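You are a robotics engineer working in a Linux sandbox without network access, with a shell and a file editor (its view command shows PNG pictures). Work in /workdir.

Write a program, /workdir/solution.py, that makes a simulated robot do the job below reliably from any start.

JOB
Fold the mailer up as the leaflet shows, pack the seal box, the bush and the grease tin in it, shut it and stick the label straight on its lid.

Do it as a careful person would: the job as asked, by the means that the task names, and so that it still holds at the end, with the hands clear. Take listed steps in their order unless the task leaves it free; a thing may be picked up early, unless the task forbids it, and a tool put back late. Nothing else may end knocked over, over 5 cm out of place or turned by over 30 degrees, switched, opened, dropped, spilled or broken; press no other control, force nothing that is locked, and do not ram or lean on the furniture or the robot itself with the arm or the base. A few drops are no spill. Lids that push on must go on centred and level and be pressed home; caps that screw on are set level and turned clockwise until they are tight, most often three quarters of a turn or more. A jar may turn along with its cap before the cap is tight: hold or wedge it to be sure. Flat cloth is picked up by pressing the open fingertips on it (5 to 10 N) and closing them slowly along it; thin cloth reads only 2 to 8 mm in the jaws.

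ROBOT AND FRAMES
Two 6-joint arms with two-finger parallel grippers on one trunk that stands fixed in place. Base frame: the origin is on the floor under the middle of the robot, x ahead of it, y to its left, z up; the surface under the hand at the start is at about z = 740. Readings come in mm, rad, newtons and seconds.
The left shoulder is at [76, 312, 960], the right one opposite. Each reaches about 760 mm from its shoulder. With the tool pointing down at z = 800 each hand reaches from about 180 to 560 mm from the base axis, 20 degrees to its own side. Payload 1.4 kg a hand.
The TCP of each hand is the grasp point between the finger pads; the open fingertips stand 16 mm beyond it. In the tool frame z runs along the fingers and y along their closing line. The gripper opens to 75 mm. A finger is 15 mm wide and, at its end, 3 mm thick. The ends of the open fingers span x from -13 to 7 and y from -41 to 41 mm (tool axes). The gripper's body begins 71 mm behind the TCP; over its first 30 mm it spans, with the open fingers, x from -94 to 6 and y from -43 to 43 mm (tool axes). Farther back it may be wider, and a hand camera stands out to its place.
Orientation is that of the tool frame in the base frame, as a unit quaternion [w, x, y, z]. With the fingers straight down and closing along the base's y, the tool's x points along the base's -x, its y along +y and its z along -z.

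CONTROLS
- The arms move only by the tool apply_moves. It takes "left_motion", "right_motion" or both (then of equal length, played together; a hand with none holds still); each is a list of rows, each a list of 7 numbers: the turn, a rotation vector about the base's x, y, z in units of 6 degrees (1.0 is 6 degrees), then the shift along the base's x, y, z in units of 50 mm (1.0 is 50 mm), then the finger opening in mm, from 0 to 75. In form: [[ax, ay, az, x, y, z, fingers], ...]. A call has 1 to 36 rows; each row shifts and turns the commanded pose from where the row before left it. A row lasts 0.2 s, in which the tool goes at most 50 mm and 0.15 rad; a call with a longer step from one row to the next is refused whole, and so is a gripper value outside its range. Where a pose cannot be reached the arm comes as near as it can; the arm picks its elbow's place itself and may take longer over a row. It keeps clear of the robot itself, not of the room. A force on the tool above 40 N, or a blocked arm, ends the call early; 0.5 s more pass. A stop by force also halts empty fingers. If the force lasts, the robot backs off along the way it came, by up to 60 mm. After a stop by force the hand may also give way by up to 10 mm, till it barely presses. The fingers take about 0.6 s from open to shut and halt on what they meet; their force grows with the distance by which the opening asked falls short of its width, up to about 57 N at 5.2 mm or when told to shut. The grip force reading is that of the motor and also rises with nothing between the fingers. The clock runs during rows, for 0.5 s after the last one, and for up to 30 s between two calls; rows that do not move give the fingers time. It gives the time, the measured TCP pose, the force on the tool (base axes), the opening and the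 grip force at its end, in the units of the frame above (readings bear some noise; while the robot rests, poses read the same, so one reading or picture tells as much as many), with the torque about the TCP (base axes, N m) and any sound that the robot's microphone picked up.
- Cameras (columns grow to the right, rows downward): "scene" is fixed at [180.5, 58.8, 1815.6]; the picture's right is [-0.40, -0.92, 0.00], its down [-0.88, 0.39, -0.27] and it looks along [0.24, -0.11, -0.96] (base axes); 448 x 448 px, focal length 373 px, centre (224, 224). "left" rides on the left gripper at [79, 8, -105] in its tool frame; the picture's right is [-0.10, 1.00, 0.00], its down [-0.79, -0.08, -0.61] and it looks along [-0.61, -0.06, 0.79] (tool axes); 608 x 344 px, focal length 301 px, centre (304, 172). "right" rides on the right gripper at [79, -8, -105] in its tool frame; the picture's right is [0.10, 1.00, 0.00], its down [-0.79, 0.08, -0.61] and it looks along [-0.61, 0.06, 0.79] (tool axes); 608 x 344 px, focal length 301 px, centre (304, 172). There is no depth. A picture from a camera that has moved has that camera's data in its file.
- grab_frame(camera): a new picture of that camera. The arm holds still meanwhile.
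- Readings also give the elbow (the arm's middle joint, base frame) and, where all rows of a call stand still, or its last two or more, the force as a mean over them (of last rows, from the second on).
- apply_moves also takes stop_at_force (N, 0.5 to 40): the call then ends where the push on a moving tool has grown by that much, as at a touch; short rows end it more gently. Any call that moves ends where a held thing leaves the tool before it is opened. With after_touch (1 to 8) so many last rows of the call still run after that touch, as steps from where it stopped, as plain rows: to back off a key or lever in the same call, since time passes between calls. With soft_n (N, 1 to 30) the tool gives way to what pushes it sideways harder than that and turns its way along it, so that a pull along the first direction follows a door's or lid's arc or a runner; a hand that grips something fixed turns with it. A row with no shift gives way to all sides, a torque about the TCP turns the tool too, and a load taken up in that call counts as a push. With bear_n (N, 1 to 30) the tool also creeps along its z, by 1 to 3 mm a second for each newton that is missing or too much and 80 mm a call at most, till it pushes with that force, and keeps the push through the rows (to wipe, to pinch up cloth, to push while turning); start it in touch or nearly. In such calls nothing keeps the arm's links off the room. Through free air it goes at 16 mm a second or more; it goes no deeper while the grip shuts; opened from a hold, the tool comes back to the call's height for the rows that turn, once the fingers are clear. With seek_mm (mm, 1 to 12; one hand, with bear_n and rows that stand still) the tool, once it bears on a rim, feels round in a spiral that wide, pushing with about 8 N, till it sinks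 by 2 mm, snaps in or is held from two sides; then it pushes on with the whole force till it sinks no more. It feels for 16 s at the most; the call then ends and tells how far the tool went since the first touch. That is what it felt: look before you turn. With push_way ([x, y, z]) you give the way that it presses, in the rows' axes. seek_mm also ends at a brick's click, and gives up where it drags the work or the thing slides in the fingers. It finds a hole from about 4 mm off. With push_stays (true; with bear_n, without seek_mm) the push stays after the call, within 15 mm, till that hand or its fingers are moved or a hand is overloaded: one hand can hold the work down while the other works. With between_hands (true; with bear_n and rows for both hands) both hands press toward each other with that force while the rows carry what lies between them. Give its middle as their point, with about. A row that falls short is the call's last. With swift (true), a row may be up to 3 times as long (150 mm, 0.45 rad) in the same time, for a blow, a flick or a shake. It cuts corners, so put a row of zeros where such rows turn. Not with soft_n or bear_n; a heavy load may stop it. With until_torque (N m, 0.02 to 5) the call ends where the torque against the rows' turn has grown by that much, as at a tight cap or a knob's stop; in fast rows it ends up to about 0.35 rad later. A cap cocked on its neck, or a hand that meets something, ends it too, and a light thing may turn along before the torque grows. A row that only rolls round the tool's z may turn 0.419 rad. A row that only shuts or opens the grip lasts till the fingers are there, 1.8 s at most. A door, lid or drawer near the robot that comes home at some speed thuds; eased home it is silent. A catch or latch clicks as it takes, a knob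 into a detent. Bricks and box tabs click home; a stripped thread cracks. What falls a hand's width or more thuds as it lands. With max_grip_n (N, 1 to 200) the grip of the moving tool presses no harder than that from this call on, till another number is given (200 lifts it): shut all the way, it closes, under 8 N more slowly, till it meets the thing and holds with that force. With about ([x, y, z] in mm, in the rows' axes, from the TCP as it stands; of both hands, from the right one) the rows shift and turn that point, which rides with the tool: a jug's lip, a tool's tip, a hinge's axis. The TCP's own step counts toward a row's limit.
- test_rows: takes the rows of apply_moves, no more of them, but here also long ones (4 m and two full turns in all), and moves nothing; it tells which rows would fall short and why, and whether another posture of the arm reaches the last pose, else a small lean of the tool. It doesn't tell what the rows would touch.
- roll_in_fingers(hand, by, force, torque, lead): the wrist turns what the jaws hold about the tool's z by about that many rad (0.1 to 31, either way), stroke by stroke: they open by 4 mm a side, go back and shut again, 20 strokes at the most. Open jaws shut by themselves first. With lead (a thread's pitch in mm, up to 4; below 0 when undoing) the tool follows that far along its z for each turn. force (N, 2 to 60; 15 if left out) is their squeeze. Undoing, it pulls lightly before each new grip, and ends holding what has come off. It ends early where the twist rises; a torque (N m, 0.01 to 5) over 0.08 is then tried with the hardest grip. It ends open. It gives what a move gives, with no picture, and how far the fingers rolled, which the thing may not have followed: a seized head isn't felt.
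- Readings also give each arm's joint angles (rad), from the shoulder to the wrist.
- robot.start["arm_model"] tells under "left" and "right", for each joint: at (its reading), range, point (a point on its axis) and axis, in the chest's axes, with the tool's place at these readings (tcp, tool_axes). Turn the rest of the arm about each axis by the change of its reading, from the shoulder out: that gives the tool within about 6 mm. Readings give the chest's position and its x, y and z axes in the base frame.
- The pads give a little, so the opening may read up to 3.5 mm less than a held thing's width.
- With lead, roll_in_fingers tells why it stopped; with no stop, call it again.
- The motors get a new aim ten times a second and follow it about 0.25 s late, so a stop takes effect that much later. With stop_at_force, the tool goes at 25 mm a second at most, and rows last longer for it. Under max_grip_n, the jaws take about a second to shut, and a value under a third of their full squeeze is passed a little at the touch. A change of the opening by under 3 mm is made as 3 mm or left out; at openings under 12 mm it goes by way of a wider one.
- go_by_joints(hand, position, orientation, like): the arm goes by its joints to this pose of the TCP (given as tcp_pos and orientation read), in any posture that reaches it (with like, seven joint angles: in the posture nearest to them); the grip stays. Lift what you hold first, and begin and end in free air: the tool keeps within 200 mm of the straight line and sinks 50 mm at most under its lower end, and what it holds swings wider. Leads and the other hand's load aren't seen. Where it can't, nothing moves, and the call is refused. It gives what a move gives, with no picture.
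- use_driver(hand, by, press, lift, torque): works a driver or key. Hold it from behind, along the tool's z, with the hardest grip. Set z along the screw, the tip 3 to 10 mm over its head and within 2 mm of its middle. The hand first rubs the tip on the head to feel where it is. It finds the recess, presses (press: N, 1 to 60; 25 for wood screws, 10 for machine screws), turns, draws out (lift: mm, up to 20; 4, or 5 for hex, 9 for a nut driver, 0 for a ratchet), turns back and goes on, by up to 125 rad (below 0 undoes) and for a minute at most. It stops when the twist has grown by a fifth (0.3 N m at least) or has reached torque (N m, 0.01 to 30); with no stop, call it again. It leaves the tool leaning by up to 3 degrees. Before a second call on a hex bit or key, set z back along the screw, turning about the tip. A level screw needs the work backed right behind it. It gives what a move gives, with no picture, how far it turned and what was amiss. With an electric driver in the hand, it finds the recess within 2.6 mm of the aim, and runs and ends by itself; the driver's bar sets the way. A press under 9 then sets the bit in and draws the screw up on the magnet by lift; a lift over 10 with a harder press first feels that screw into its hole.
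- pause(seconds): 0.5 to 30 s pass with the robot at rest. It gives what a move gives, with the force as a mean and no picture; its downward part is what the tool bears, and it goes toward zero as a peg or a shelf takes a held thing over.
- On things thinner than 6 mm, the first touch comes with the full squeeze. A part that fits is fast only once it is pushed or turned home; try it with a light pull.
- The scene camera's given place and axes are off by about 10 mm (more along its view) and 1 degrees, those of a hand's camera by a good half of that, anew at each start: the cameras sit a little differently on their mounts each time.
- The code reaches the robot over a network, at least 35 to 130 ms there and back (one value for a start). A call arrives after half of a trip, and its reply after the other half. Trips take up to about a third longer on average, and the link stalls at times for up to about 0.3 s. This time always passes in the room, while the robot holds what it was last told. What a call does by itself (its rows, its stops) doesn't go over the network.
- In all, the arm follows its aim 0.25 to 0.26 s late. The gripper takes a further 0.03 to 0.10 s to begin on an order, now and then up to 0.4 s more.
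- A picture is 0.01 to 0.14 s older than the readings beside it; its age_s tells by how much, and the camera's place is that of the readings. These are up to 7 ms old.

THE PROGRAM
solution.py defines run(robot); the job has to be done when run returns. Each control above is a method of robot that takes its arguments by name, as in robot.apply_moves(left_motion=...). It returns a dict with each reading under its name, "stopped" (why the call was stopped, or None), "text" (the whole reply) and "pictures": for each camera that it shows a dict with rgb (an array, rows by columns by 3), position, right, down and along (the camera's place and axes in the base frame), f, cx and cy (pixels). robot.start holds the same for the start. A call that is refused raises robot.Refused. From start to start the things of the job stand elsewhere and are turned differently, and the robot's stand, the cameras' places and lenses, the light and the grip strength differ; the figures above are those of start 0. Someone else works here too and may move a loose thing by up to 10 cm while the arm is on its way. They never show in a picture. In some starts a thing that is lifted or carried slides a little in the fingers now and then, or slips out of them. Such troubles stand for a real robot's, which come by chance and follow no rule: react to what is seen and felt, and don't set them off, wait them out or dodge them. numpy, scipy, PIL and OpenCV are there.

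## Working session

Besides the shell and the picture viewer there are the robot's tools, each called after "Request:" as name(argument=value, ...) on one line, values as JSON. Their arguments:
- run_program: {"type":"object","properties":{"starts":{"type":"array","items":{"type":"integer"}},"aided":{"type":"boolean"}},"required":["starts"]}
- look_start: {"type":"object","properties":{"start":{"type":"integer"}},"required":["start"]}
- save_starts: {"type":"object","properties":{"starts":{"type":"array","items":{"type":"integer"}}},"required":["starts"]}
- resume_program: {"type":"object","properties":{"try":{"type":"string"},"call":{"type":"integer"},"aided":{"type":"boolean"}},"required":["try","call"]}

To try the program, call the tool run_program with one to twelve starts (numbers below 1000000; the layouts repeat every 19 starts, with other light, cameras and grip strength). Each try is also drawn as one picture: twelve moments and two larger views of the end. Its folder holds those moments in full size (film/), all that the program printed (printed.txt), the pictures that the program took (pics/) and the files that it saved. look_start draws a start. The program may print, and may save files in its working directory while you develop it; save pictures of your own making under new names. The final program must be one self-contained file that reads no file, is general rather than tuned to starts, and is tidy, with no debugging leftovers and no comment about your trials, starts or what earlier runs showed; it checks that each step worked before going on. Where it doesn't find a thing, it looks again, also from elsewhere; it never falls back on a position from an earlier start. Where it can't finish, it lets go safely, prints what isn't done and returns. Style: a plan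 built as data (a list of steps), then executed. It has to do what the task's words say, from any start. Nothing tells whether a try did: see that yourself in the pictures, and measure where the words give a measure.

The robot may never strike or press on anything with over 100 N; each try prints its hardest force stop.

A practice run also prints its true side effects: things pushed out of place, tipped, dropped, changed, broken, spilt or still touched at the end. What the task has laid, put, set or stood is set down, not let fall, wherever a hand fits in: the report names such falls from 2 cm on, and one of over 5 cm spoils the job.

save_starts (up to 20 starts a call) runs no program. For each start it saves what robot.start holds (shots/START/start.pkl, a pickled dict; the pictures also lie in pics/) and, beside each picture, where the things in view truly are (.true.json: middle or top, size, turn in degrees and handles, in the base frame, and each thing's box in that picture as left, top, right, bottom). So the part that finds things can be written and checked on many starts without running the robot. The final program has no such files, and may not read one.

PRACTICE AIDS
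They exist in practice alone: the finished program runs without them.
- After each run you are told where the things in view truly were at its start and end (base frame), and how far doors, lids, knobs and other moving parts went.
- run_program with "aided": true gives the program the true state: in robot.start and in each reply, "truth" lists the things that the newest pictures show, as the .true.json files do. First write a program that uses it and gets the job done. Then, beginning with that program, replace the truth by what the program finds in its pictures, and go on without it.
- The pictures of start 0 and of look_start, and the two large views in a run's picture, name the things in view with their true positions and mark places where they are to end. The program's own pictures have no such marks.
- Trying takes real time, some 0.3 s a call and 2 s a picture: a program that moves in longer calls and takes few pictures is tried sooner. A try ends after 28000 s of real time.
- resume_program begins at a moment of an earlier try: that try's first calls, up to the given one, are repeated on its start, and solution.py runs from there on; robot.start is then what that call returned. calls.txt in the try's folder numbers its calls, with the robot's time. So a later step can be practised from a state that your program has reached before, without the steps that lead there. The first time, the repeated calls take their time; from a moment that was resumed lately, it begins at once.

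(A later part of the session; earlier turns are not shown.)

```bash
cd /workdir; cat dev/src/3_cell.py
```

```text
# ---------------------------------------------------------------- the robot and what it knows

class Side:
    """Turns poses given for the mailer's right side into waypoints for its right or left side."""

    def __init__(self, mailer, sign):
        self.origin, self.sign = mailer.origin, sign
        self.turn = mailer.axes * (sign, 1, 1)
        self.folds = {name.replace(NAME[sign] + " ", ""): angle for name, angle in mailer.folds.items()}

    def spot(self, panel, u, v, folds=()):
        """Where a point of the blank is with these creases changed, and the way that its inner face looks."""
        folds = {**self.folds, **dict(folds)}
        axes, shifts = Mailer((0, 0, 0), {name: folds.get(name.replace("right ", ""), 0) for name in PANELS}).frames()
        number = list(PANELS).index(panel if panel in PANELS else "right " + panel)
        return axes[number] @ vec(u, v, 0) + shifts[number] - UP * TABLE, axes[number][:, 2]

    def way(self, point, axes, grip, finger=0, force=(0, 0, 0), pace=40):
        """Puts the end of a pad (finger +1 or -1, by the tool's y) or the middle (0) at `point`, pushing there."""
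        offset = self.turn @ axes[:, 1] * finger * grip / 2
        force = self.turn @ vec(*force)
        return Way(self.origin + self.turn @ vec(*point) - offset, self.turn @ axes * (1, self.sign, 1),
                   grip, np.r_[force, np.cross(offset / 1000, force)], pace)

    def pushing(self, way, *force):
        return way._replace(load=np.r_[self.turn @ vec(*force), 0, 0, 0], pace=6)

    def shifted(self, way, *shift, pace=30):
        return way._replace(tip=way.tip + self.turn @ vec(*shift), load=np.zeros(6), pace=pace)


def raised(way, height, pace=40):
    return way._replace(tip=way.tip + UP * height, load=np.zeros(6), pace=pace)


def parked(side):
    return Way(vec(290, -380 * side, 930), attitude(180), 0)


class Cell:
    """The robot, its arms, and the latest knowledge of the mailer and the table."""

    def __init__(self, robot):
        self.robot = robot
        self.arms = {side: Arm(side, robot.start) for side in NAME}
        self.mailer = Mailer((340, 0, -90))
        self.table = self.label = self.held_part = self.held_label = None
        self.parts, self.needs, self.keep_clear = {}, {}, np.zeros((0, 3))
        self.clicked, self.views, self.failures = False, [], []

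    def side(self, sign):
        return Side(self.mailer, sign)

    def room(self, side, *ways):
        """How freely a hand takes all these poses, within its arm's reach and off what stands on the table."""
        return min(min(self.arms[side].room(way), self.table.gap(hand_points(way)) - 4) for way in ways)

    def move(self, paths, by_joints=False, free=False, still=0, grip_force=None):
        """Takes the hands along their waypoints together; `free` says that they end touching nothing."""
        samples = {side: self.arms[side].sample(ways, by_joints) for side, ways in paths.items()}
        count = max(map(len, samples.values())) + still
        for side, path in samples.items():
            if min(joint_margin(joints) for joints, _, _ in path) < 0:
                raise Trouble(f"the {NAME[side]} hand cannot reach there")
            path += path[-1:] * (count - len(path))
        options = {"max_grip_n": grip_force} if grip_force else {}
        done = 0
        while done < count:
            done += self.play({side: path[done:done + 36] for side, path in samples.items()}, options)
        for side, ways in paths.items():
            self.arms[side].goal = ways[-1]
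            if free:
                self.arms[side].trim()

    def travel(self, goals, still=0):
        """Takes the hands to poses in free air, over or round what is in their way."""
        self.move({side: route(self, side, goals) if self.table else [goals[side]] for side in goals}, True, True, still)

    def play(self, paths, options):
        """Plays samples and tells how many were done.

        Card that slips from between the fingers only delays them, and a hand that presses too hard presses anew with less.
        """
        fault = self.send({NAME[side] + "_motion": [self.arms[side].row(*row) for row in path]
                           for side, path in paths.items()}, options)
        if not fault:
            return 36
        stop = re.search(r"row (\d+) \((\w+) hand\).*(left the tool|passed its limit)", fault)
        if stop and "limit" in stop[3]:
            self.press_anew({side: path[:int(stop[1])][-1] for side, path in paths.items()}, stop[2], fault)
        else:
            for side, arm in self.arms.items():
                if side in paths or arm.name in fault:
                    arm.restart()
        if not stop:
            raise Trouble(fault)
        return int(stop[1])

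    def press_anew(self, samples, name, fault):
        """After an overload of this hand has made both go slack: winds them up again, that one less."""
        goals = {side: arm.goal for side, arm in self.arms.items()}
        samples = {side: samples.get(side, (arm.aim, arm.goal.grip, arm.load)) for side, arm in self.arms.items()}
        self.take(self.robot.pause(seconds=0.8))
        for side, arm in self.arms.items():
            arm.restart()
            if arm.name == name:
                arm.most_force = 0.8 * min(arm.most_force, norm(samples[side][2][:3]))
        if min(arm.most_force for arm in self.arms.values()) < 7:
            raise Trouble(fault)
        self.play({side: [(joints, grip, load * share) for share in np.linspace(0, 1, 8)]
                   for side, (joints, grip, load) in samples.items()}, {})
        for side, arm in self.arms.items():
            arm.goal = goals[side]

    def send(self, motions, options):
        """Gives the robot these rows. Returns what went wrong, if anything did."""
        try:
            reply = self.robot.apply_moves(**motions, **options)
            fault = reply["stopped"] or ("out of reach" in reply["text"] and "an arm fell short")
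        except self.robot.Refused as refusal:
            reply, fault = self.robot.pause(seconds=0.5), str(refusal)
        self.take(reply)
        return fault

    def take(self, reply):
        self.clicked |= "click" in reply["text"]
        for arm in self.arms.values():
            arm.read(reply)

    def hands(self):
        return [part @ axes.T + tip for arm in self.arms.values()
                for tip, axes in [arm.pose()] for part in hand_parts(arm.width)]

    def view(self, side):
        arm = self.arms[side]
        picture = self.robot.grab_frame(camera=arm.name)["pictures"][arm.name]
        place, axes = arm.camera(arm.joints, arm.gravity(arm.joints), arm.errors)
        view = View(picture, place, axes, [part for part in self.hands() if norm(part.mean(0) - place) > 40] + [TRUNK])
        view.side, view.joints, view.torques = side, arm.joints, arm.gravity(arm.joints)
        return view

    def scene_view(self):
        picture = self.robot.grab_frame(camera="scene")["pictures"]["scene"]
        axes = np.c_[picture["right"], picture["down"], picture["along"]]
        return View(picture, vec(*picture["position"]), axes, self.hands() + [TRUNK])

    def home(self):
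        """Takes the hands to where their cameras overlook the mailer from its front corners."""
        frame = Mailer(self.mailer.place.clip((340, -120, -105), (460, 120, -75)))
        self.travel({side: Side(frame, side).way((150, -85, 215), attitude(-35, 20), 75 * (not self.holds(side)))
                     for side in NAME})
        for arm in self.arms.values():
            arm.most_force = 30

    def abreast(self, side):
        """The pose from which a hand's camera overlooks the mailer from its side."""
        ways = [self.side(side).way((165, v, 180), attitude(head, 28), 75 * (not self.holds(side)))
                for v in (0, -25, 30, -50, 60, -85, 90) for head in (-10, 15, -30)]
        return max(ways, key=lambda way: min(self.arms[side].room(way), 15))

    def holds(self, side):
        return bool(self.held_label and side == RIGHT or self.held_part and side == self.held_part[0])

    def look(self, creases=(), shift=0):
        """Finds the mailer anew. It may have been shifted by this much and its creases turned to these angles, or not."""
        self.home()
        views = [self.view(side) for side in NAME]
        self.travel({side: self.abreast(side) for side in NAME})
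        views += [self.view(side) for side in NAME]
        old = self.mailer.folds
        ranges = {name: (min(old[name], angle) - 15, max(old[name] + 6, angle + 15)) for name, angle in dict(creases).items()}
        guesses = [self.mailer.changed(shift, creases), self.mailer]
        guesses += [guess.changed(folds={"floor": guess.folds["back wall"]})
                    for guess in guesses if 3 < guess.folds["back wall"] < 25]
        mailer, share = track(guesses, views, ranges)
        if share < 0.75:
            wide = views + [self.scene_view()]
            mailer, share = track(guesses + [search_place(guess, wide, (120, 120, 30)) for guess in guesses], views, ranges)
        if share < 0.4:
            raise Trouble("the mailer is not to be made out")
        self.mailer, self.views = mailer.changed(folds={"floor": 0}), views

    def look_closely(self, side, creases=()):
        """A view from where this hand is, and the mailer as it shows there."""
        view = self.view(side)
        return view, refine(self.mailer, [view], creases, (24, 12, 6, 3))

    def watch(self, folds, ranges=None):
        """The angles of these creases as both cameras show them from where they are: near the guess, or within ranges."""
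        guess, views = self.mailer.changed(folds=folds), [self.view(side) for side in NAME]
        return (track([guess], views, ranges)[0] if ranges else refine(guess, views, list(folds), (12, 6, 3))).folds

    def aim(self, side, creases=()):
        """Looks from close by. Returns the mailer's side, shifted by what this hand is off by here."""
        view, seen = self.look_closely(side, creases)
        tip = self.arms[side].pose()[0]
        true_tip = view.place + view.axes @ view.read[1].T @ (tip - view.read[0])
        self.mailer = Mailer(self.mailer.place, seen.folds)
        frame = Side(seen, side)
        frame.origin = frame.origin + tip - true_tip
        return frame

    def grips(self, side, name):
        """Whether this part is in the fingers."""
        if abs(self.arms[side].width - PARTS[name].width) > 10:
            self.held_part = None
        return bool(self.held_part)

    def park(self, *sides):
        self.travel({side: parked(side) for side in sides})


def route(cell, side, goals):
    """The waypoints by which an arm gets to its goal soonest while it keeps off everything."""
    arm, start, end = cell.arms[side], cell.arms[side].goal, goals[side]
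    points = np.r_[obstacles(cell), hand_points(goals.get(-side, cell.arms[-side].goal))]
    frame = cell.side(side)

    def clearance(joints, grip):
        way, links = Way(*arm.pose(joints), grip), arm.links(joints)
        cloud, (tcp, axes) = hand_points(way), arm.chain(joints)[:2]
        return min(hand_gap(way, points), cell.table.gap(cloud), cloud[:, 2].min() - TABLE,
                   min(norm(links[:, None] - points).min(), cell.table.gap(links)) - LINK_RADIUS + 8,
                   4 * trunk_gap(Way(tcp + axes @ TIP, axes, 75)), 24)

    def risk(a, b):
        count = 2 + int(np.abs(joints[a] - joints[b]) @ (20, 20, 20, 12, 10, 6) * 0.7)
        gaps = vec(*(clearance(joints[a] + (joints[b] - joints[a]) * k, stops[a].grip + (stops[b].grip - stops[a].grip) * k)
                     for k in np.linspace(0, 1, count + 1)))
        return ((min(gaps[0] if a == 0 else 24, gaps[-1] if b == 1 else 24) - 2 - gaps).clip(0) ** 2).sum() / 40

    detours = [frame.way(point, attitude(head, 25), 0) for point, head in (((215, -35, 135), -90), ((190, -90, 240), -35))]
    for way in start, end:
        detours += [raised(way, 60), raised(way, 150), withdrawn(way, 70), frame.shifted(way, 80, -20, 30), frame.shifted(way, 0, -60, 30)]
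    stops = [start, end] + [way._replace(grip=min(start.grip, end.grip), pace=end.pace) for way in detours if arm.room(way) > 4]
    joints = np.array([arm.aim] + [arm.joints_for(way.tip, way.axes) for way in stops[1:]])
    costs, judged = norm(joints[:, None] - joints) + 0.1, set()
    while True:
        before, legs = shortest_path(costs, indices=0, return_predecessors=True)[1], [(1, 1)]
        while legs[0][0]:
            legs.insert(0, (before[legs[0][0]], legs[0][0]))
        unjudged = set(legs[:-1]) - judged
        if not unjudged:
            return [stops[b] for _, b in legs[:-1]]
        for leg in unjudged:
            costs[leg] += risk(*leg)
        judged |= unjudged


# ---------------------------------------------------------------- calibration

def calibration_poses(arm, mailer, count, variant):
    """Poses, as unlike each other as can be, from which the hand's camera sees the blank."""
    random, poses = np.random.default_rng(variant), []
    for _ in range(4000):
        axes = attitude(random.uniform(30, 330), random.uniform(-30, 25), random.uniform(-35, 35))
        sight = axes @ vec(-0.4, 0, 0.92)
        target = mailer.origin + mailer.axes @ vec(random.uniform(-50, 50), random.uniform(0, 80), 0)
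        way = Way(target - sight * random.uniform(240, 380) + axes @ (TIP - arm.camera_place), axes, 75)
        points = hand_points(way)
        if (sight[2] < -0.75 and points[:, 2].min() > TABLE + 105 and 215 < points[:, 0].min()
                and points[:, 0].max() < 560 and joint_margin(arm.joints_for(way.tip, axes)) > 0.15):
            poses.append(way)
        if len(poses) == 120:
            break
    postures = np.array([arm.joints_for(way.tip, way.axes) for way in poses]) * (1, 1, 1, 1.5, 1.5, 0.7)
    picks = [np.argmin(norm(postures - postures.mean(0)))]
    while len(picks) < count:
        picks.append(np.argmax(norm(postures[:, None] - postures[picks]).min(1)))
    return [poses[k] for k in picks[:1] + sorted(picks[1:], key=lambda k: postures[k, 5])]


def fit_errors(cell, sights, fingers):
    """Fits both arms' errors and the blank's place to the camera poses and fingertips seen so far."""
    arms, start = list(cell.arms.values()), cell.mailer

    def misfit(x):
        mailer, parts = start.changed(x[36:]), [x[36:] / (50, 50, 20)]
        for arm, errors in zip(arms, x[:36].reshape(2, 18)):
            parts.append((errors - ERROR_MEAN) / ERROR_SPREAD)
            for view, place, axes, weight in (sight for sight in sights if sight[0].side == arm.side):
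                camera = arm.camera(view.joints, view.torques, errors)
                parts.append(weight @ np.r_[mailer.axes.T @ (camera[0] - mailer.origin) - place,
                                            turn_of(mailer.axes.T @ camera[1] @ axes.T) * 3.5])
            if arm.side in fingers:
                points, found, across = fingers[arm.side]
                parts.append(((sights[0][0].project(points, *arm.mount(errors)) - found) * across).sum(1))
        return np.concatenate(parts)

    x = least_squares(misfit, np.r_[arms[0].errors, arms[1].errors, 0, 0, 0], loss="soft_l1", f_scale=2,
                      x_scale=np.r_[ERROR_SPREAD, ERROR_SPREAD, 3, 3, 1], max_nfev=8).x
    cell.mailer = start.changed(x[36:])
    for arm, errors in zip(arms, x[:36].reshape(2, 18)):
        arm.errors = errors
        arm.goal = Way(*arm.pose(arm.aim), arm.goal.grip)
    return np.sqrt(np.mean(misfit(x) ** 2))


def calibrate(cell, variant):
    """Learns each arm's errors from pictures of the flat blank and of the fingertips. Returns the pictures."""
    cell.park(RIGHT, LEFT)
    views = [cell.scene_view()] + survey(cell, (0, 20, -20)[variant])
    cell.mailer = search_place(Mailer((340, 0, -90)), views, (180, 260, 54))
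    sights, fingers = [], {}
    for side, arm in cell.arms.items():
        own = []
        for way in calibration_poses(arm, cell.mailer, 8, variant):
            cell.move({side: [way]}, True, True, still=1)
            view = cell.view(side)
            own.append(view)
            weight = locate_camera(cell.mailer, view)
            if weight is not None:
                back = cell.mailer.axes.T
                sights.append((view, back @ (view.place - cell.mailer.origin), back @ view.axes,
                               weight @ np.kron(np.eye(2), back.T)))
                fit_errors(cell, sights, fingers)
        if sum(view.side == side for view, *_ in sights) < 5:
            raise Trouble(f"the {arm.name} camera does not see the blank's outline")
        fingers[side] = locate_fingers(arm, own)
        misfit = fit_errors(cell, sights, fingers)
        cell.park(side)
        views += own
    if misfit > 2.5:
        raise Trouble("the pictures of the blank do not agree")
    for view in views[1:]:
        arm = cell.arms[view.side]
        view.place, view.axes = arm.camera(view.joints, view.torques, arm.errors)
    return views[1:]


def lookouts(side, turn=0):
    return [Way(vec(x, -y * side, z), attitude(180 + turn * side, lean), 0)
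            for x, y, z, lean in ((250, 480, 920, -12), (250, 300, 900, -18), (330, 150, 930, 0), (400, 380, 940, 0))]


def survey(cell, turn):
    """Pictures of the table to either side, near and far."""
    views = []
    for right, left in zip(lookouts(RIGHT, turn), lookouts(LEFT, turn)):
        cell.move({RIGHT: [right], LEFT: [left]}, True, True, still=1)
        views += [cell.view(side) for side in NAME]
    cell.park(RIGHT, LEFT)
    return views
```

```bash
cd /workdir; cat dev/src/7_label.py dev/src/8_place.py dev/src/9_plan.py
```

```text
# ---------------------------------------------------------------- the label

LABEL_GOAL, LID_HEIGHT, LABEL_PINCH, LABEL_DROOP = vec(20, 0, 0), 60, 32, 8


def label_way(place, grasp, height, grip=0, pace=12):
    """The pose that pinches the near end of a label at this place and height; `grasp` is turn, flip and pitch."""
    turn, flip, pitch = grasp
    axes = rz(turn) @ attitude(90 - 90 * flip, 0, pitch * flip)
    return Side(Mailer(place), RIGHT).way((0, -LABEL_PINCH, height), axes, grip, pace=pace)


def label_goal(mailer):
    return vec(*(mailer.origin + mailer.axes @ LABEL_GOAL)[:2], mailer.place[2])


def flattest(cell, place, height, turn, flip, points=np.zeros((0, 3))):
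    """The grasp of a label at this place with the flattest pitch that the arm has room for, after its merit."""
    options = []
    for pitch in range(79, 54, -3):
        way = label_way(place, (turn, flip, pitch), height, 26)
        ways = way, withdrawn(way, 22), raised(withdrawn(way, 22), 45)
        lack = max(0, 10 - min(*map(cell.arms[RIGHT].room, ways), hand_gap(way, points) + 3))
        options.append((pitch - 5 * lack, (turn, flip, pitch)))
        if not lack:
            break
    return max(options)


def label_grasp(cell):
    """The grasp that suits both the feeder and the lid best."""
    feeder, options = feeder_points(cell.label, -19), []
    for turn, flip in product(np.arange(-52.5, 53, 7.5), (1, -1)):
        merit, grasp = flattest(cell, cell.label, FEEDER_HEIGHT, turn, flip, feeder)
        if merit > 20:
            on_lid = max(flattest(cell, goal, LID_HEIGHT, turn, flip)[0] - cost
                         for goal, cost in (((440, -40, -95), 0), ((470, -60, -75), 10)))
            options.append((min(merit + 8, on_lid) + 0.1 * on_lid - 0.15 * abs(turn), grasp))
    if not options:
        raise Trouble("the label is out of reach")
    return max(options)[1]


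def look_at_label(cell):
    """Finds the label's place on the feeder anew, from as steeply above as the arm allows."""
    middle = vec(*cell.label[:2], TABLE + FEEDER_HEIGHT)
    hovers = [Way(middle + axes @ (22, 0, -85), axes, 75)
              for lean in (-10, 0, 15, 30) for heading in (180, 140) for axes in [attitude(heading, lean)]]
    for hover in [way for way in hovers if cell.arms[RIGHT].room(way) > 10][:3]:
        cell.travel({RIGHT: hover}, still=1)
        view = cell.view(RIGHT)
        place = spot_label([view])
        if place is not None:
            off, share = fit_label(view, vec(*place[:2], middle[2]), rz(place[2]))
            if share > 0.6:
                return place + off
    raise Trouble("the label is not on its feeder")


def take_label(cell):
    """Pinches the end of the label that stands out over the feeder, and peels it off. Returns the grasp."""
    cell.park(LEFT)
    cell.label = look_at_label(cell)
    grasp = label_grasp(cell)
    pinch = label_way(cell.label, grasp, FEEDER_HEIGHT, 26)
    cell.travel({RIGHT: raised(withdrawn(pinch, 22), 45)}, still=1)
    cell.move({RIGHT: [withdrawn(pinch, 24)]}, free=True)
    cell.move({RIGHT: [withdrawn(pinch, 22), pinch]}, still=1)
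    cell.move({RIGHT: [pinch._replace(grip=0)]}, still=5, grip_force=20)
    lifted = raised(pinch._replace(tip=pinch.tip + 10 * pinch.axes[:, 2] * (1, 1, 0), grip=0), 35, 6)
    cell.move({RIGHT: [lifted, raised(lifted, 25, 10)]})
    return grasp


def label_presser(frame, u, v, grip, force=7):
    """The left hand's pose that presses on the label at this point from its middle."""
    return frame.way((-LABEL_GOAL[0] - u, v, LID_HEIGHT + 2), attitude(0, 30), grip, force=-UP * force)


def sight_label(cell, goal, grasp):
    """The place to aim at for the held label to come down on its goal, as the left hand's camera sees both."""
    turn, flip, pitch = grasp
    view, mailer = cell.look_closely(LEFT)
    tip = cell.arms[RIGHT].pose()[0]
    axes = rz(goal[2] + turn) @ rx(pitch - 90) @ rz(-turn) @ rx(-LABEL_DROOP)
    off, share = fit_label(view, tip + LABEL_PINCH * axes[:, 1], axes)
    if share < 0.35:
        cell.held_label = None
        raise Trouble("the label is not in the fingers")
    skew = wrap(np.degrees(np.arctan2(axes[1, 0], axes[0, 0])) - goal[2])
    return label_goal(mailer) - off - (0, 0, skew)


def lay_label(cell, grasp, sight=sight_label):
    """Lays the held label on the lid, far end first, and draws the finger out while the other hand holds it down."""
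    frame, goal = cell.side(LEFT), label_goal(cell.mailer)
    length = LABEL_SIZE[0] / 2 + LABEL_PINCH
    touch = length * sind(90 - grasp[2] + LABEL_DROOP)

    def lowered(height):
        way = label_way(goal, grasp, LID_HEIGHT + height, pace=5)
        shortening = length - np.sqrt(length ** 2 - min(height, touch) ** 2)
        return way._replace(tip=way.tip + shortening * unit(way.axes[:, 2] * (1, 1, 0)))

    cell.travel({RIGHT: lowered(touch + 45)._replace(pace=30)}, still=1)
    cell.move({RIGHT: [lowered(touch + 18)]}, free=True)
    cell.travel({LEFT: frame.way((32, 36, LID_HEIGHT + 112), attitude(0, 25), 0)}, still=1)
    goal = sight(cell, goal, grasp)
    cell.move({RIGHT: [lowered(touch + 16)]}, free=True, still=1)
    cell.move({RIGHT: [lowered(height) for height in (touch + 14, touch, touch * 0.7, touch * 0.4, 5)]})
    cell.move({LEFT: landing(label_presser(frame, 0, 22, 24), 35)})
    held, cell.held_label = cell.arms[RIGHT].goal, None
    loose = held._replace(tip=held.tip - 8 * grasp[1] * held.axes[:, 1], grip=16)
    clear = withdrawn(loose, 22)._replace(pace=4)
    cell.move({RIGHT: [loose] * 3 + [clear, raised(clear, 45)]}, grip_force=200)
    let_go(cell, LEFT)


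def smooth_label(cell):
    """Presses the label on all over, from its middle outward."""
    frame = cell.side(LEFT)
    cell.travel({LEFT: raised(label_presser(frame, 0, 0, 22), 50)}, still=1)
    for v, grip in ((0, 22), (0, 68)):
        cell.move({LEFT: [way for u in (0, -25, 25) for press in [label_presser(frame, u, v, grip)]
                          for way in landing(press, 14)[::2] + [press, press, raised(press, 0), raised(press, 14)]]})
    let_go(cell, LEFT)


def stick_label(cell):
    cell.held_label = cell.held_label or take_label(cell)
    merit, grasp = flattest(cell, label_goal(cell.mailer), LID_HEIGHT, *cell.held_label[:2])
    if merit < 20:
        raise Trouble("the lid is out of the label's reach")
    lay_label(cell, grasp)
    cell.park(RIGHT, LEFT)
    smooth_label(cell)


def sketch_label(cell):
    lay_label(cell, (*label_grasp(cell)[:2], 64), lambda cell, goal, grasp: goal)


def labelled(cell):
    """Whether the label is seen lying straight on the lid."""
    cell.park(RIGHT)
    cell.travel({LEFT: cell.side(LEFT).way((0, 0, LID_HEIGHT + 90), attitude(0, 15), 75)}, still=1)
    view, mailer = cell.look_closely(LEFT)
    goal = label_goal(mailer)
    off, share = fit_label(view, vec(*goal[:2], TABLE + LID_HEIGHT), mailer.axes)
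    return share > 0.5 and norm(off[:2]) < 15 and abs(off[2]) < 6


# ---------------------------------------------------------------- making room

USUAL_PLACE, SLIDE_COST = vec(430, -20, -92), 25
PLACES = block(np.arange(294, 511, 12), np.arange(-130, 201, 15), np.arange(-114, -65, 6))


class Rehearsal(Cell):
    """A stand-in for the cell that notes the hands' poses instead of moving them."""

    def __init__(self, cell, mailer):
        vars(self).update(vars(cell), arms=deepcopy(cell.arms), mailer=mailer, parts={}, clicked=False, poses={RIGHT: [], LEFT: []})
        self.home()
        self.poses = {RIGHT: [], LEFT: []}

    def move(self, paths, by_joints=False, free=False, still=0, grip_force=None):
        for side, ways in paths.items():
            arm = self.arms[side]
            self.poses[side] += ways
            arm.goal, arm.width = ways[-1], 66
            arm.joints = arm.aim = arm.joints_for(arm.goal.tip, arm.goal.axes)

    def travel(self, goals, still=0):
        self.move({side: [way] for side, way in goals.items()})

    def aim(self, side, creases=()):
        return self.side(side)

    def watch(self, folds, ranges=None):
        return dict.fromkeys(folds, 87)

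    def grips(self, side, name):
        return True


def placed(places, points):
    """Points given in the mailer's frame, for each of these places of it."""
    turns = Rotation.from_rotvec(np.outer(places[:, 2], UP), degrees=True).as_matrix()
    return points @ turns.transpose(0, 2, 1) + (places * (1, 1, 0) + TABLE * UP)[:, None], turns


def thinned(points, axis):
    """Of the points in each 8 mm column along this axis, the one that is least along it."""
    points = points[np.argsort(points[:, axis])]
    columns = np.round(np.delete(points, axis, 1) / 8) @ (1, 1000)
    return points[np.unique(columns, return_index=True)[1]]


class Needs:
    """What a step asks of the mailer's place: the hands' poses, and the space that they and the card take."""

    def __init__(self, cell, action, arguments, mailer):
        stand_in = Rehearsal(cell, mailer)
        action(stand_in, *arguments)
        self.arguments, self.poses = arguments, {}
        for side, ways in ((side, ways) for side, ways in stand_in.poses.items() if ways):
            arm, axes = cell.arms[side], np.array([way.axes for way in ways])
            tcps = np.array([way.tip for way in ways]) - axes @ TIP
            joints = np.array([arm.joints_for(way.tip, way.axes) for way in ways])
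            wound = joints + [arm.wind_up(angles, way.load) for angles, way in zip(joints, ways)]
            self.poses[side] = ((tcps - mailer.origin) @ mailer.axes, mailer.axes.T @ axes,
                                np.array([joints, wound]) - arm.inverse(tcps, axes))
        hands = np.concatenate([hand_points(way) for ways in stand_in.poses.values() for way in ways])
        told = np.concatenate([hand_points(cell.arms[side].told(way))
                               for side, ways in stand_in.poses.items() for way in ways] + [hands])
        hands, told, card = ((points - mailer.origin) @ mailer.axes for points in (hands, told, mailer.surface(7)))
        low = thinned(np.r_[hands, card], 2)
        self.space = np.r_[low[norm(low[:, :2] / (150, 100)) > 1], thinned(told[(told[:, 2] > 36) & (told[:, 1] < -90)], 1)]
        self.feet = thinned(np.r_[hands[hands[:, 2] < 5], block((-91, 91), (-75, 54), (0,))], 2)
        self.everywhere = self.rooms(cell, PLACES)

    def rooms(self, cell, places):
        """For each place, how many mm or hundredths of a rad the step has to spare there."""
        rooms = cell.table.behind_edge(placed(places, self.feet)[0]).min(1)
        for side, (tcps, axes, offsets) in self.poses.items():
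            tcps, turns = placed(places, tcps)
            joints = cell.arms[side].inverse(tcps, turns[:, None] @ axes)[:, None] + offsets
            rooms = np.minimum(rooms, 100 * joint_margin(joints).min((1, 2)))
        near = rooms > -8
        if near.any():
            rooms[near] = np.minimum(rooms[near], cell.table.gap(placed(places[near], self.space)[0]) - 4)
        return rooms


def rehearse(cell, plan):
    """Works out what each step needs, and the room that it has at each place on the table."""
    mailer = Mailer(USUAL_PLACE)
    for step in plan:
        cell.needs[step.title] = [Needs(cell, step.sketch or step.action, arguments, mailer) for arguments in step.ways]
        mailer = mailer.changed(folds=step.creases)


def schedule(cell, steps, slides):
    """For each of these steps, the mailer's place and the way to do it, with much room and few slides in all.

    The more `slides` have just been made, the less another is worth; so is a way that has failed near that place.
    """
    here = cell.mailer.place
    places, low = np.r_[[here], PLACES], (cell.mailer.surface(14) - cell.mailer.origin) @ cell.mailer.axes
    rooms = [np.array([np.r_[needs.rooms(cell, places[:1]), needs.everywhere - 2] for needs in cell.needs[step.title]])
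             for step in steps]
    for arguments, place in cell.failures:
        room, near = rooms[0][steps[0].ways.index(arguments)], norm((places - place) * (1, 1, 4)) < 35
        room[near] = room[near].clip(max=25) - 7
    totals = [np.zeros(len(places))]
    for room in rooms[::-1]:
        room = room.max(0)
        totals.insert(0, (26 - room).clip(0) ** 2 / 12 + 30 * (6 - room).clip(0) - 0.02 * room
                      + np.minimum(totals[0], totals[0].min() + SLIDE_COST))
    totals[0][1:] += SLIDE_COST * 2 ** slides + 0.05 * norm((PLACES - here) * (1, 1, 4))
    for _ in range(60):
        best = np.argmin(totals[0])
        gaps = cell.table.gap(placed(np.linspace(here, places[best], 8), low)[0])
        if gaps.min() >= min(gaps[0] - 3, 8):
            break
        totals[0][best] += 1000
    chosen = []
    for step, room, total in zip(steps, rooms, totals):
        if total[best] > total.min() + SLIDE_COST:
            best = np.argmin(total + 0.05 * norm((places - places[best]) * (1, 1, 4)))
        chosen.append((places[best], cell.needs[step.title][np.argmax(room[:, best].clip(max=25))]))
    return chosen


def slide_by_wall(cell, shift):
    """Carries the mailer along the table by a finished side wall, as far as an arm reaches. Returns how far."""
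    def grasp(side, lean, share):
        return anchor_grasp(Side(cell.mailer.changed(shift * share), side), lean)._replace(grip=0)

    def merit(side, lean, share):
        room = cell.room(side, *(cell.side(side).shifted(grasp(side, lean, k), 0, -20 * up, 55 * up)
                                 for k in (0, share) for up in (0, 0.5, 1)))
        return min(room, 12) + 0.03 * room + 5 * share + 0.1 * lean

    side, lean, share = max(product(cell.mailer.walled, (50, 36, 22), (0.3, 0.6, 1)), key=lambda choice: merit(*choice))
    if merit(side, lean, share) < 10:
        return slide_by_pressing(cell, shift)
    end = grasp(side, lean, share)
    cell.park(-side)
    anchor(cell, side, 0, lean)
    cell.move({side: [end]}, still=1)
    cell.move({side: [end._replace(grip=38)] * 3 + [withdrawn(raised(end, 40), 25, 38)]}, grip_force=200)
    return shift * share


def slide_by_pressing(cell, shift):
    """Drags the mailer along the table under the fingertips of both hands, as far as they reach. Returns how far."""
    mailer = cell.mailer
    card = mailer.surface(10)
    if mailer.folds["lid"] > 70:
        spots, card = [(72, 0, LID_HEIGHT)], card[:0]
    else:
        spots = [(u, v, CARD) for u, v in ((140, 20), (140, -15), (50, 10), (20, 10))]
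        if mailer.folds["back wall"] < 4:
            spots.append((70, 165, CARD))
        card = card[card[:, 2] > TABLE + 8]

    def presser(side, share, spot, head, lean):
        return Side(mailer.changed(shift * share), side).way(spot + UP * 7 * sind(lean), attitude(head, lean), 40,
                                                             force=-8 * UP, pace=12)

    def options(side, share):
        for pose in product(spots, (0, -30, 30, -60), (5, 24, 42)):
            start, end = presser(side, 0, *pose), presser(side, share, *pose)
            room = min(cell.room(side, start, end, raised(start, 60), raised(end, 60)), 2 * hand_gap(start, card))
            yield min(room, 11) + 0.1 * min(room, 25) + 0.02 * pose[0][0], share, pose

    def merit(pair):
        right, left = (presser(side, 0, *option[2]) for side, option in zip(NAME, pair))
        return pair[0][0] + pair[1][0] + 6 * pair[0][1] + min(hand_gap(right, hand_points(left)), 30)

    pair = max((pair for share in (0.4, 1) for pair in product(*(sorted(options(side, share))[-8:] for side in NAME))), key=merit)
    paths = {side: [presser(side, share * k, *pose) for k in (0, 0.3, 0.6, 0.85, 1, 1)] for side, (_, share, pose) in zip(NAME, pair)}
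    drags = {side: 3 * unit(path[-1].tip - path[0].tip) for side, path in paths.items()}
    cell.home()
    cell.travel({side: raised(path[0], 60) for side, path in paths.items()})
    cell.move({side: landing(path[0]) for side, path in paths.items()})
    for k in range(1, 6):
        cell.move({side: [path[k]._replace(load=path[k].load + np.r_[drags[side], 0, 0, 0])] for side, path in paths.items()})
        for side, arm in cell.arms.items():
            drag = drags[side] + 0.2 * arm.shortfall() * (1, 1, 0)
            drags[side] = unit(drag) * min(norm(drag), 9)
    cell.move({side: path[-1:] for side, path in paths.items()})
    let_go(cell, RIGHT, LEFT)
    return shift * pair[0][1]


def slide(cell, place):
    by_wall = cell.mailer.walled and cell.mailer.folds["lid"] < 70
    cell.look(shift=(slide_by_wall if by_wall else slide_by_pressing)(cell, place - cell.mailer.place))


def make_room(cell, steps):
    """Clears the parts away and slides the mailer till the first of these steps can be done. Returns its arguments."""
    slides = 0
    for _ in range(12):
        chosen = schedule(cell, steps, slides)
        place, needs = chosen[0]
        card = (cell.mailer.surface(14) - cell.mailer.origin) @ cell.mailer.axes
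        swept = np.concatenate([*placed(np.linspace(cell.mailer.place, place, 6), card)[0]]
                               + [placed(spot[None], later.space)[0][0] for spot, later in chosen])
        cell.keep_clear = thinned(swept[swept[:, 2] < TABLE + 28], 2)
        in_the_way = [name for name, spot in cell.parts.items()
                      if distance_to(part_rim(name, spot), cell.keep_clear).min() < 16]
        if in_the_way and steps[0].action is not pack:
            move_aside(cell, in_the_way[0])
        elif (place != cell.mailer.place).any():
            slide(cell, place)
            slides += 1
        else:
            cell.home()
            return needs.arguments
    raise Trouble("the mailer does not go where there is room for the step")


# ---------------------------------------------------------------- the plan

# A step: its action with the arguments for each way to do it, the angles at which it usually leaves the creases
# that it turns, the test that it has worked, and what to rehearse for it where that is not the action itself.
Step = namedtuple("Step", "title action ways creases check sketch", defaults=(None,))
EITHER, MOST_TRIES = (RIGHT, LEFT), 6


def fold(title, least, creases, action, sides, *arguments):
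    """A step that has worked if the first of its creases is seen at `least` degrees or more."""
    return Step(title, action, [(side, *arguments) for side in sides], creases,
                lambda cell: cell.mailer.folds[next(iter(creases))] >= least)


def ear_step(side, end):
    ear = f"{NAME[side]} {end} ear"
    return fold(f"fold the {ear} in", 78, {ear: 96, end + " wall": 66}, crease_ear, [side], end)


def wall_steps(side):
    outer, top, inner, wing = (f"{NAME[side]} {panel}" for panel in ("outer wall", "wall top", "inner wall", "lid wing"))
    return [fold(f"raise the {outer}", 35, {outer: 50, top: 8, inner: 1, wing: 0, "front wall": 72 if side == RIGHT else 88},
                 raise_side, [side]),
            Step(f"roll the {inner} in", roll_side, [(side,)], {**rolled_in(side), wing: 0, "front wall": 88, "back wall": 88},
                 lambda cell: cell.clicked and side in cell.mailer.walled)]


PLAN = [
    fold("bend the back wall up", 6, {"back wall": 12, "right back ear": 2, "left back ear": 2},
         bend_up, EITHER, *BACK_EDGE, 35),
    fold("lift the back wall", 32, {"back wall": 40, "right lid wing": 5, "left lid wing": 5}, lift_back_wall, EITHER[::-1]),
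    fold("crease the back wall", 55, {"back wall": 78}, crease_back_wall, EITHER[::-1]),
    fold("bend the front wall up", 6, {"front wall": 11}, bend_up, EITHER, *FRONT_EDGE, 26),
    fold("bend the front wall further", 14, {"front wall": 17}, bend_up, EITHER, *FRONT_EDGE, 26),
    fold("crease the front wall", 55, {"front wall": 78}, crease_front_wall, EITHER),
    *(ear_step(side, end) for side in EITHER for end in ("back", "front")),
    *wall_steps(RIGHT),
    *wall_steps(LEFT),
    *(Step(f"pack the {name}", pack, [(name,)], {}, partial(packed, name=name), put_in) for name in PARTS),
    *(fold(f"fold the {name} lid wing in", 80, {name + " lid wing": 90}, crease_wing, [side])
      for side, name in NAME.items()),
    fold("fold the tuck flap in", 60, {"tuck flap": 68, "lid": -14}, crease_tuck, EITHER),
    fold("shut the lid", 80, {"lid": 90, "tuck flap": 89}, shut_lid, EITHER),
    Step("stick the label on", stick_label, [()], {}, labelled, sketch_label),
]


def back_off(cell):
    """Puts back a part that is held, lets go of the card, and draws the hands clear."""
    if cell.held_part:
        side, name, grasp = cell.held_part
        cell.travel({side: raised(grasp._replace(grip=0), 40)})
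        set_down(cell, side, grasp, 30)
        cell.parts[name] = vec(*grasp.tip[:2], np.degrees(np.arctan2(grasp.axes[1, 0], grasp.axes[0, 0])))
    for side, arm in cell.arms.items():
        loose = Way(*arm.pose(), 0 if cell.holds(side) else min(arm.width + 18, 75), pace=15)
        retreats = [loose._replace(tip=withdrawn(loose, back).tip + (ahead, 0, up))
                    for back, ahead, up in ((45, 0, 45), (20, 10, 70), (0, 30, 70), (0, 30, 30))]
        if loose.tip[2] < TABLE + 190:
            for ways in [loose] * 4, [max(retreats, key=lambda way: min(arm.room(way), 8))]:
                with suppress(Trouble):
                    cell.move({side: ways}, grip_force=None if cell.holds(side) else 200)


@contextmanager
def recovering(cell, title):
    """Reports trouble within, and backs off from it."""
    try:
        yield
    except Trouble as trouble:
        print(f"{title}: {trouble}")
        back_off(cell)


def look_round(cell):
    """Calibrates the arms, finds the job's things and maps the table; from other poses again if that fails."""
    for variant in range(3):
        with recovering(cell, "look round"):
            views = calibrate(cell, variant)
            label, parts = spot_label(views), {name: spot_part(name, views) for name in PARTS}
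            for name, place in ("label", label), *parts.items():
                if place is None:
                    raise Trouble(f"the {name} is not to be seen")
            loose = np.concatenate([cell.mailer.surface(10)[:, :2]] + [part_rim(*part) for part in parts.items()])
            cell.label, cell.parts, cell.table = label, parts, Table(views, loose, label)
            return
    raise Trouble("the things of the job have not all been found")


def attempt(cell, steps):
    """Does the first of these steps and tells whether it has worked. If not, the way and place are noted."""
    step, arguments = steps[0], steps[0].ways[0]
    with recovering(cell, step.title):
        arguments = make_room(cell, steps)
        step.action(cell, *arguments)
    place = cell.mailer.place
    for _ in range(3):
        with recovering(cell, step.title):
            cell.look(step.creases)
            if step.check(cell):
                return True
            cell.failures.append((arguments, place))
            return False
    raise Trouble(f"it is not to be seen how the try to {step.title} went")


def carry_out(cell, plan, done):
    """Goes through the plan, adding to `done`. A step that fails is tried again, after those before it if need be."""
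    failures = defaultdict(list)
    while len(done) < len(plan):
        step = plan[len(done)]
        cell.failures = failures[step.title]
        if step.creases and step.check(cell) or attempt(cell, plan[len(done):]):
            done.append(step)
        elif len(cell.failures) == MOST_TRIES:
            raise Trouble(f"{MOST_TRIES} tries to {step.title} have failed")
        elif done and set(list(done[-1].creases)[:1]) & set(step.creases) and not done[-1].check(cell):
            done.pop()


def run(robot):
    cell, done = Cell(robot), []
    try:
        look_round(cell)
        rehearse(cell, PLAN)
        carry_out(cell, PLAN, done)
    except Trouble as trouble:
        print(f"Stopped: {trouble}. Not done: {'; '.join(step.title for step in PLAN[len(done):])}.")
        with suppress(Trouble):
            back_off(cell)
    with suppress(Trouble):
        cell.park(RIGHT, LEFT)
```

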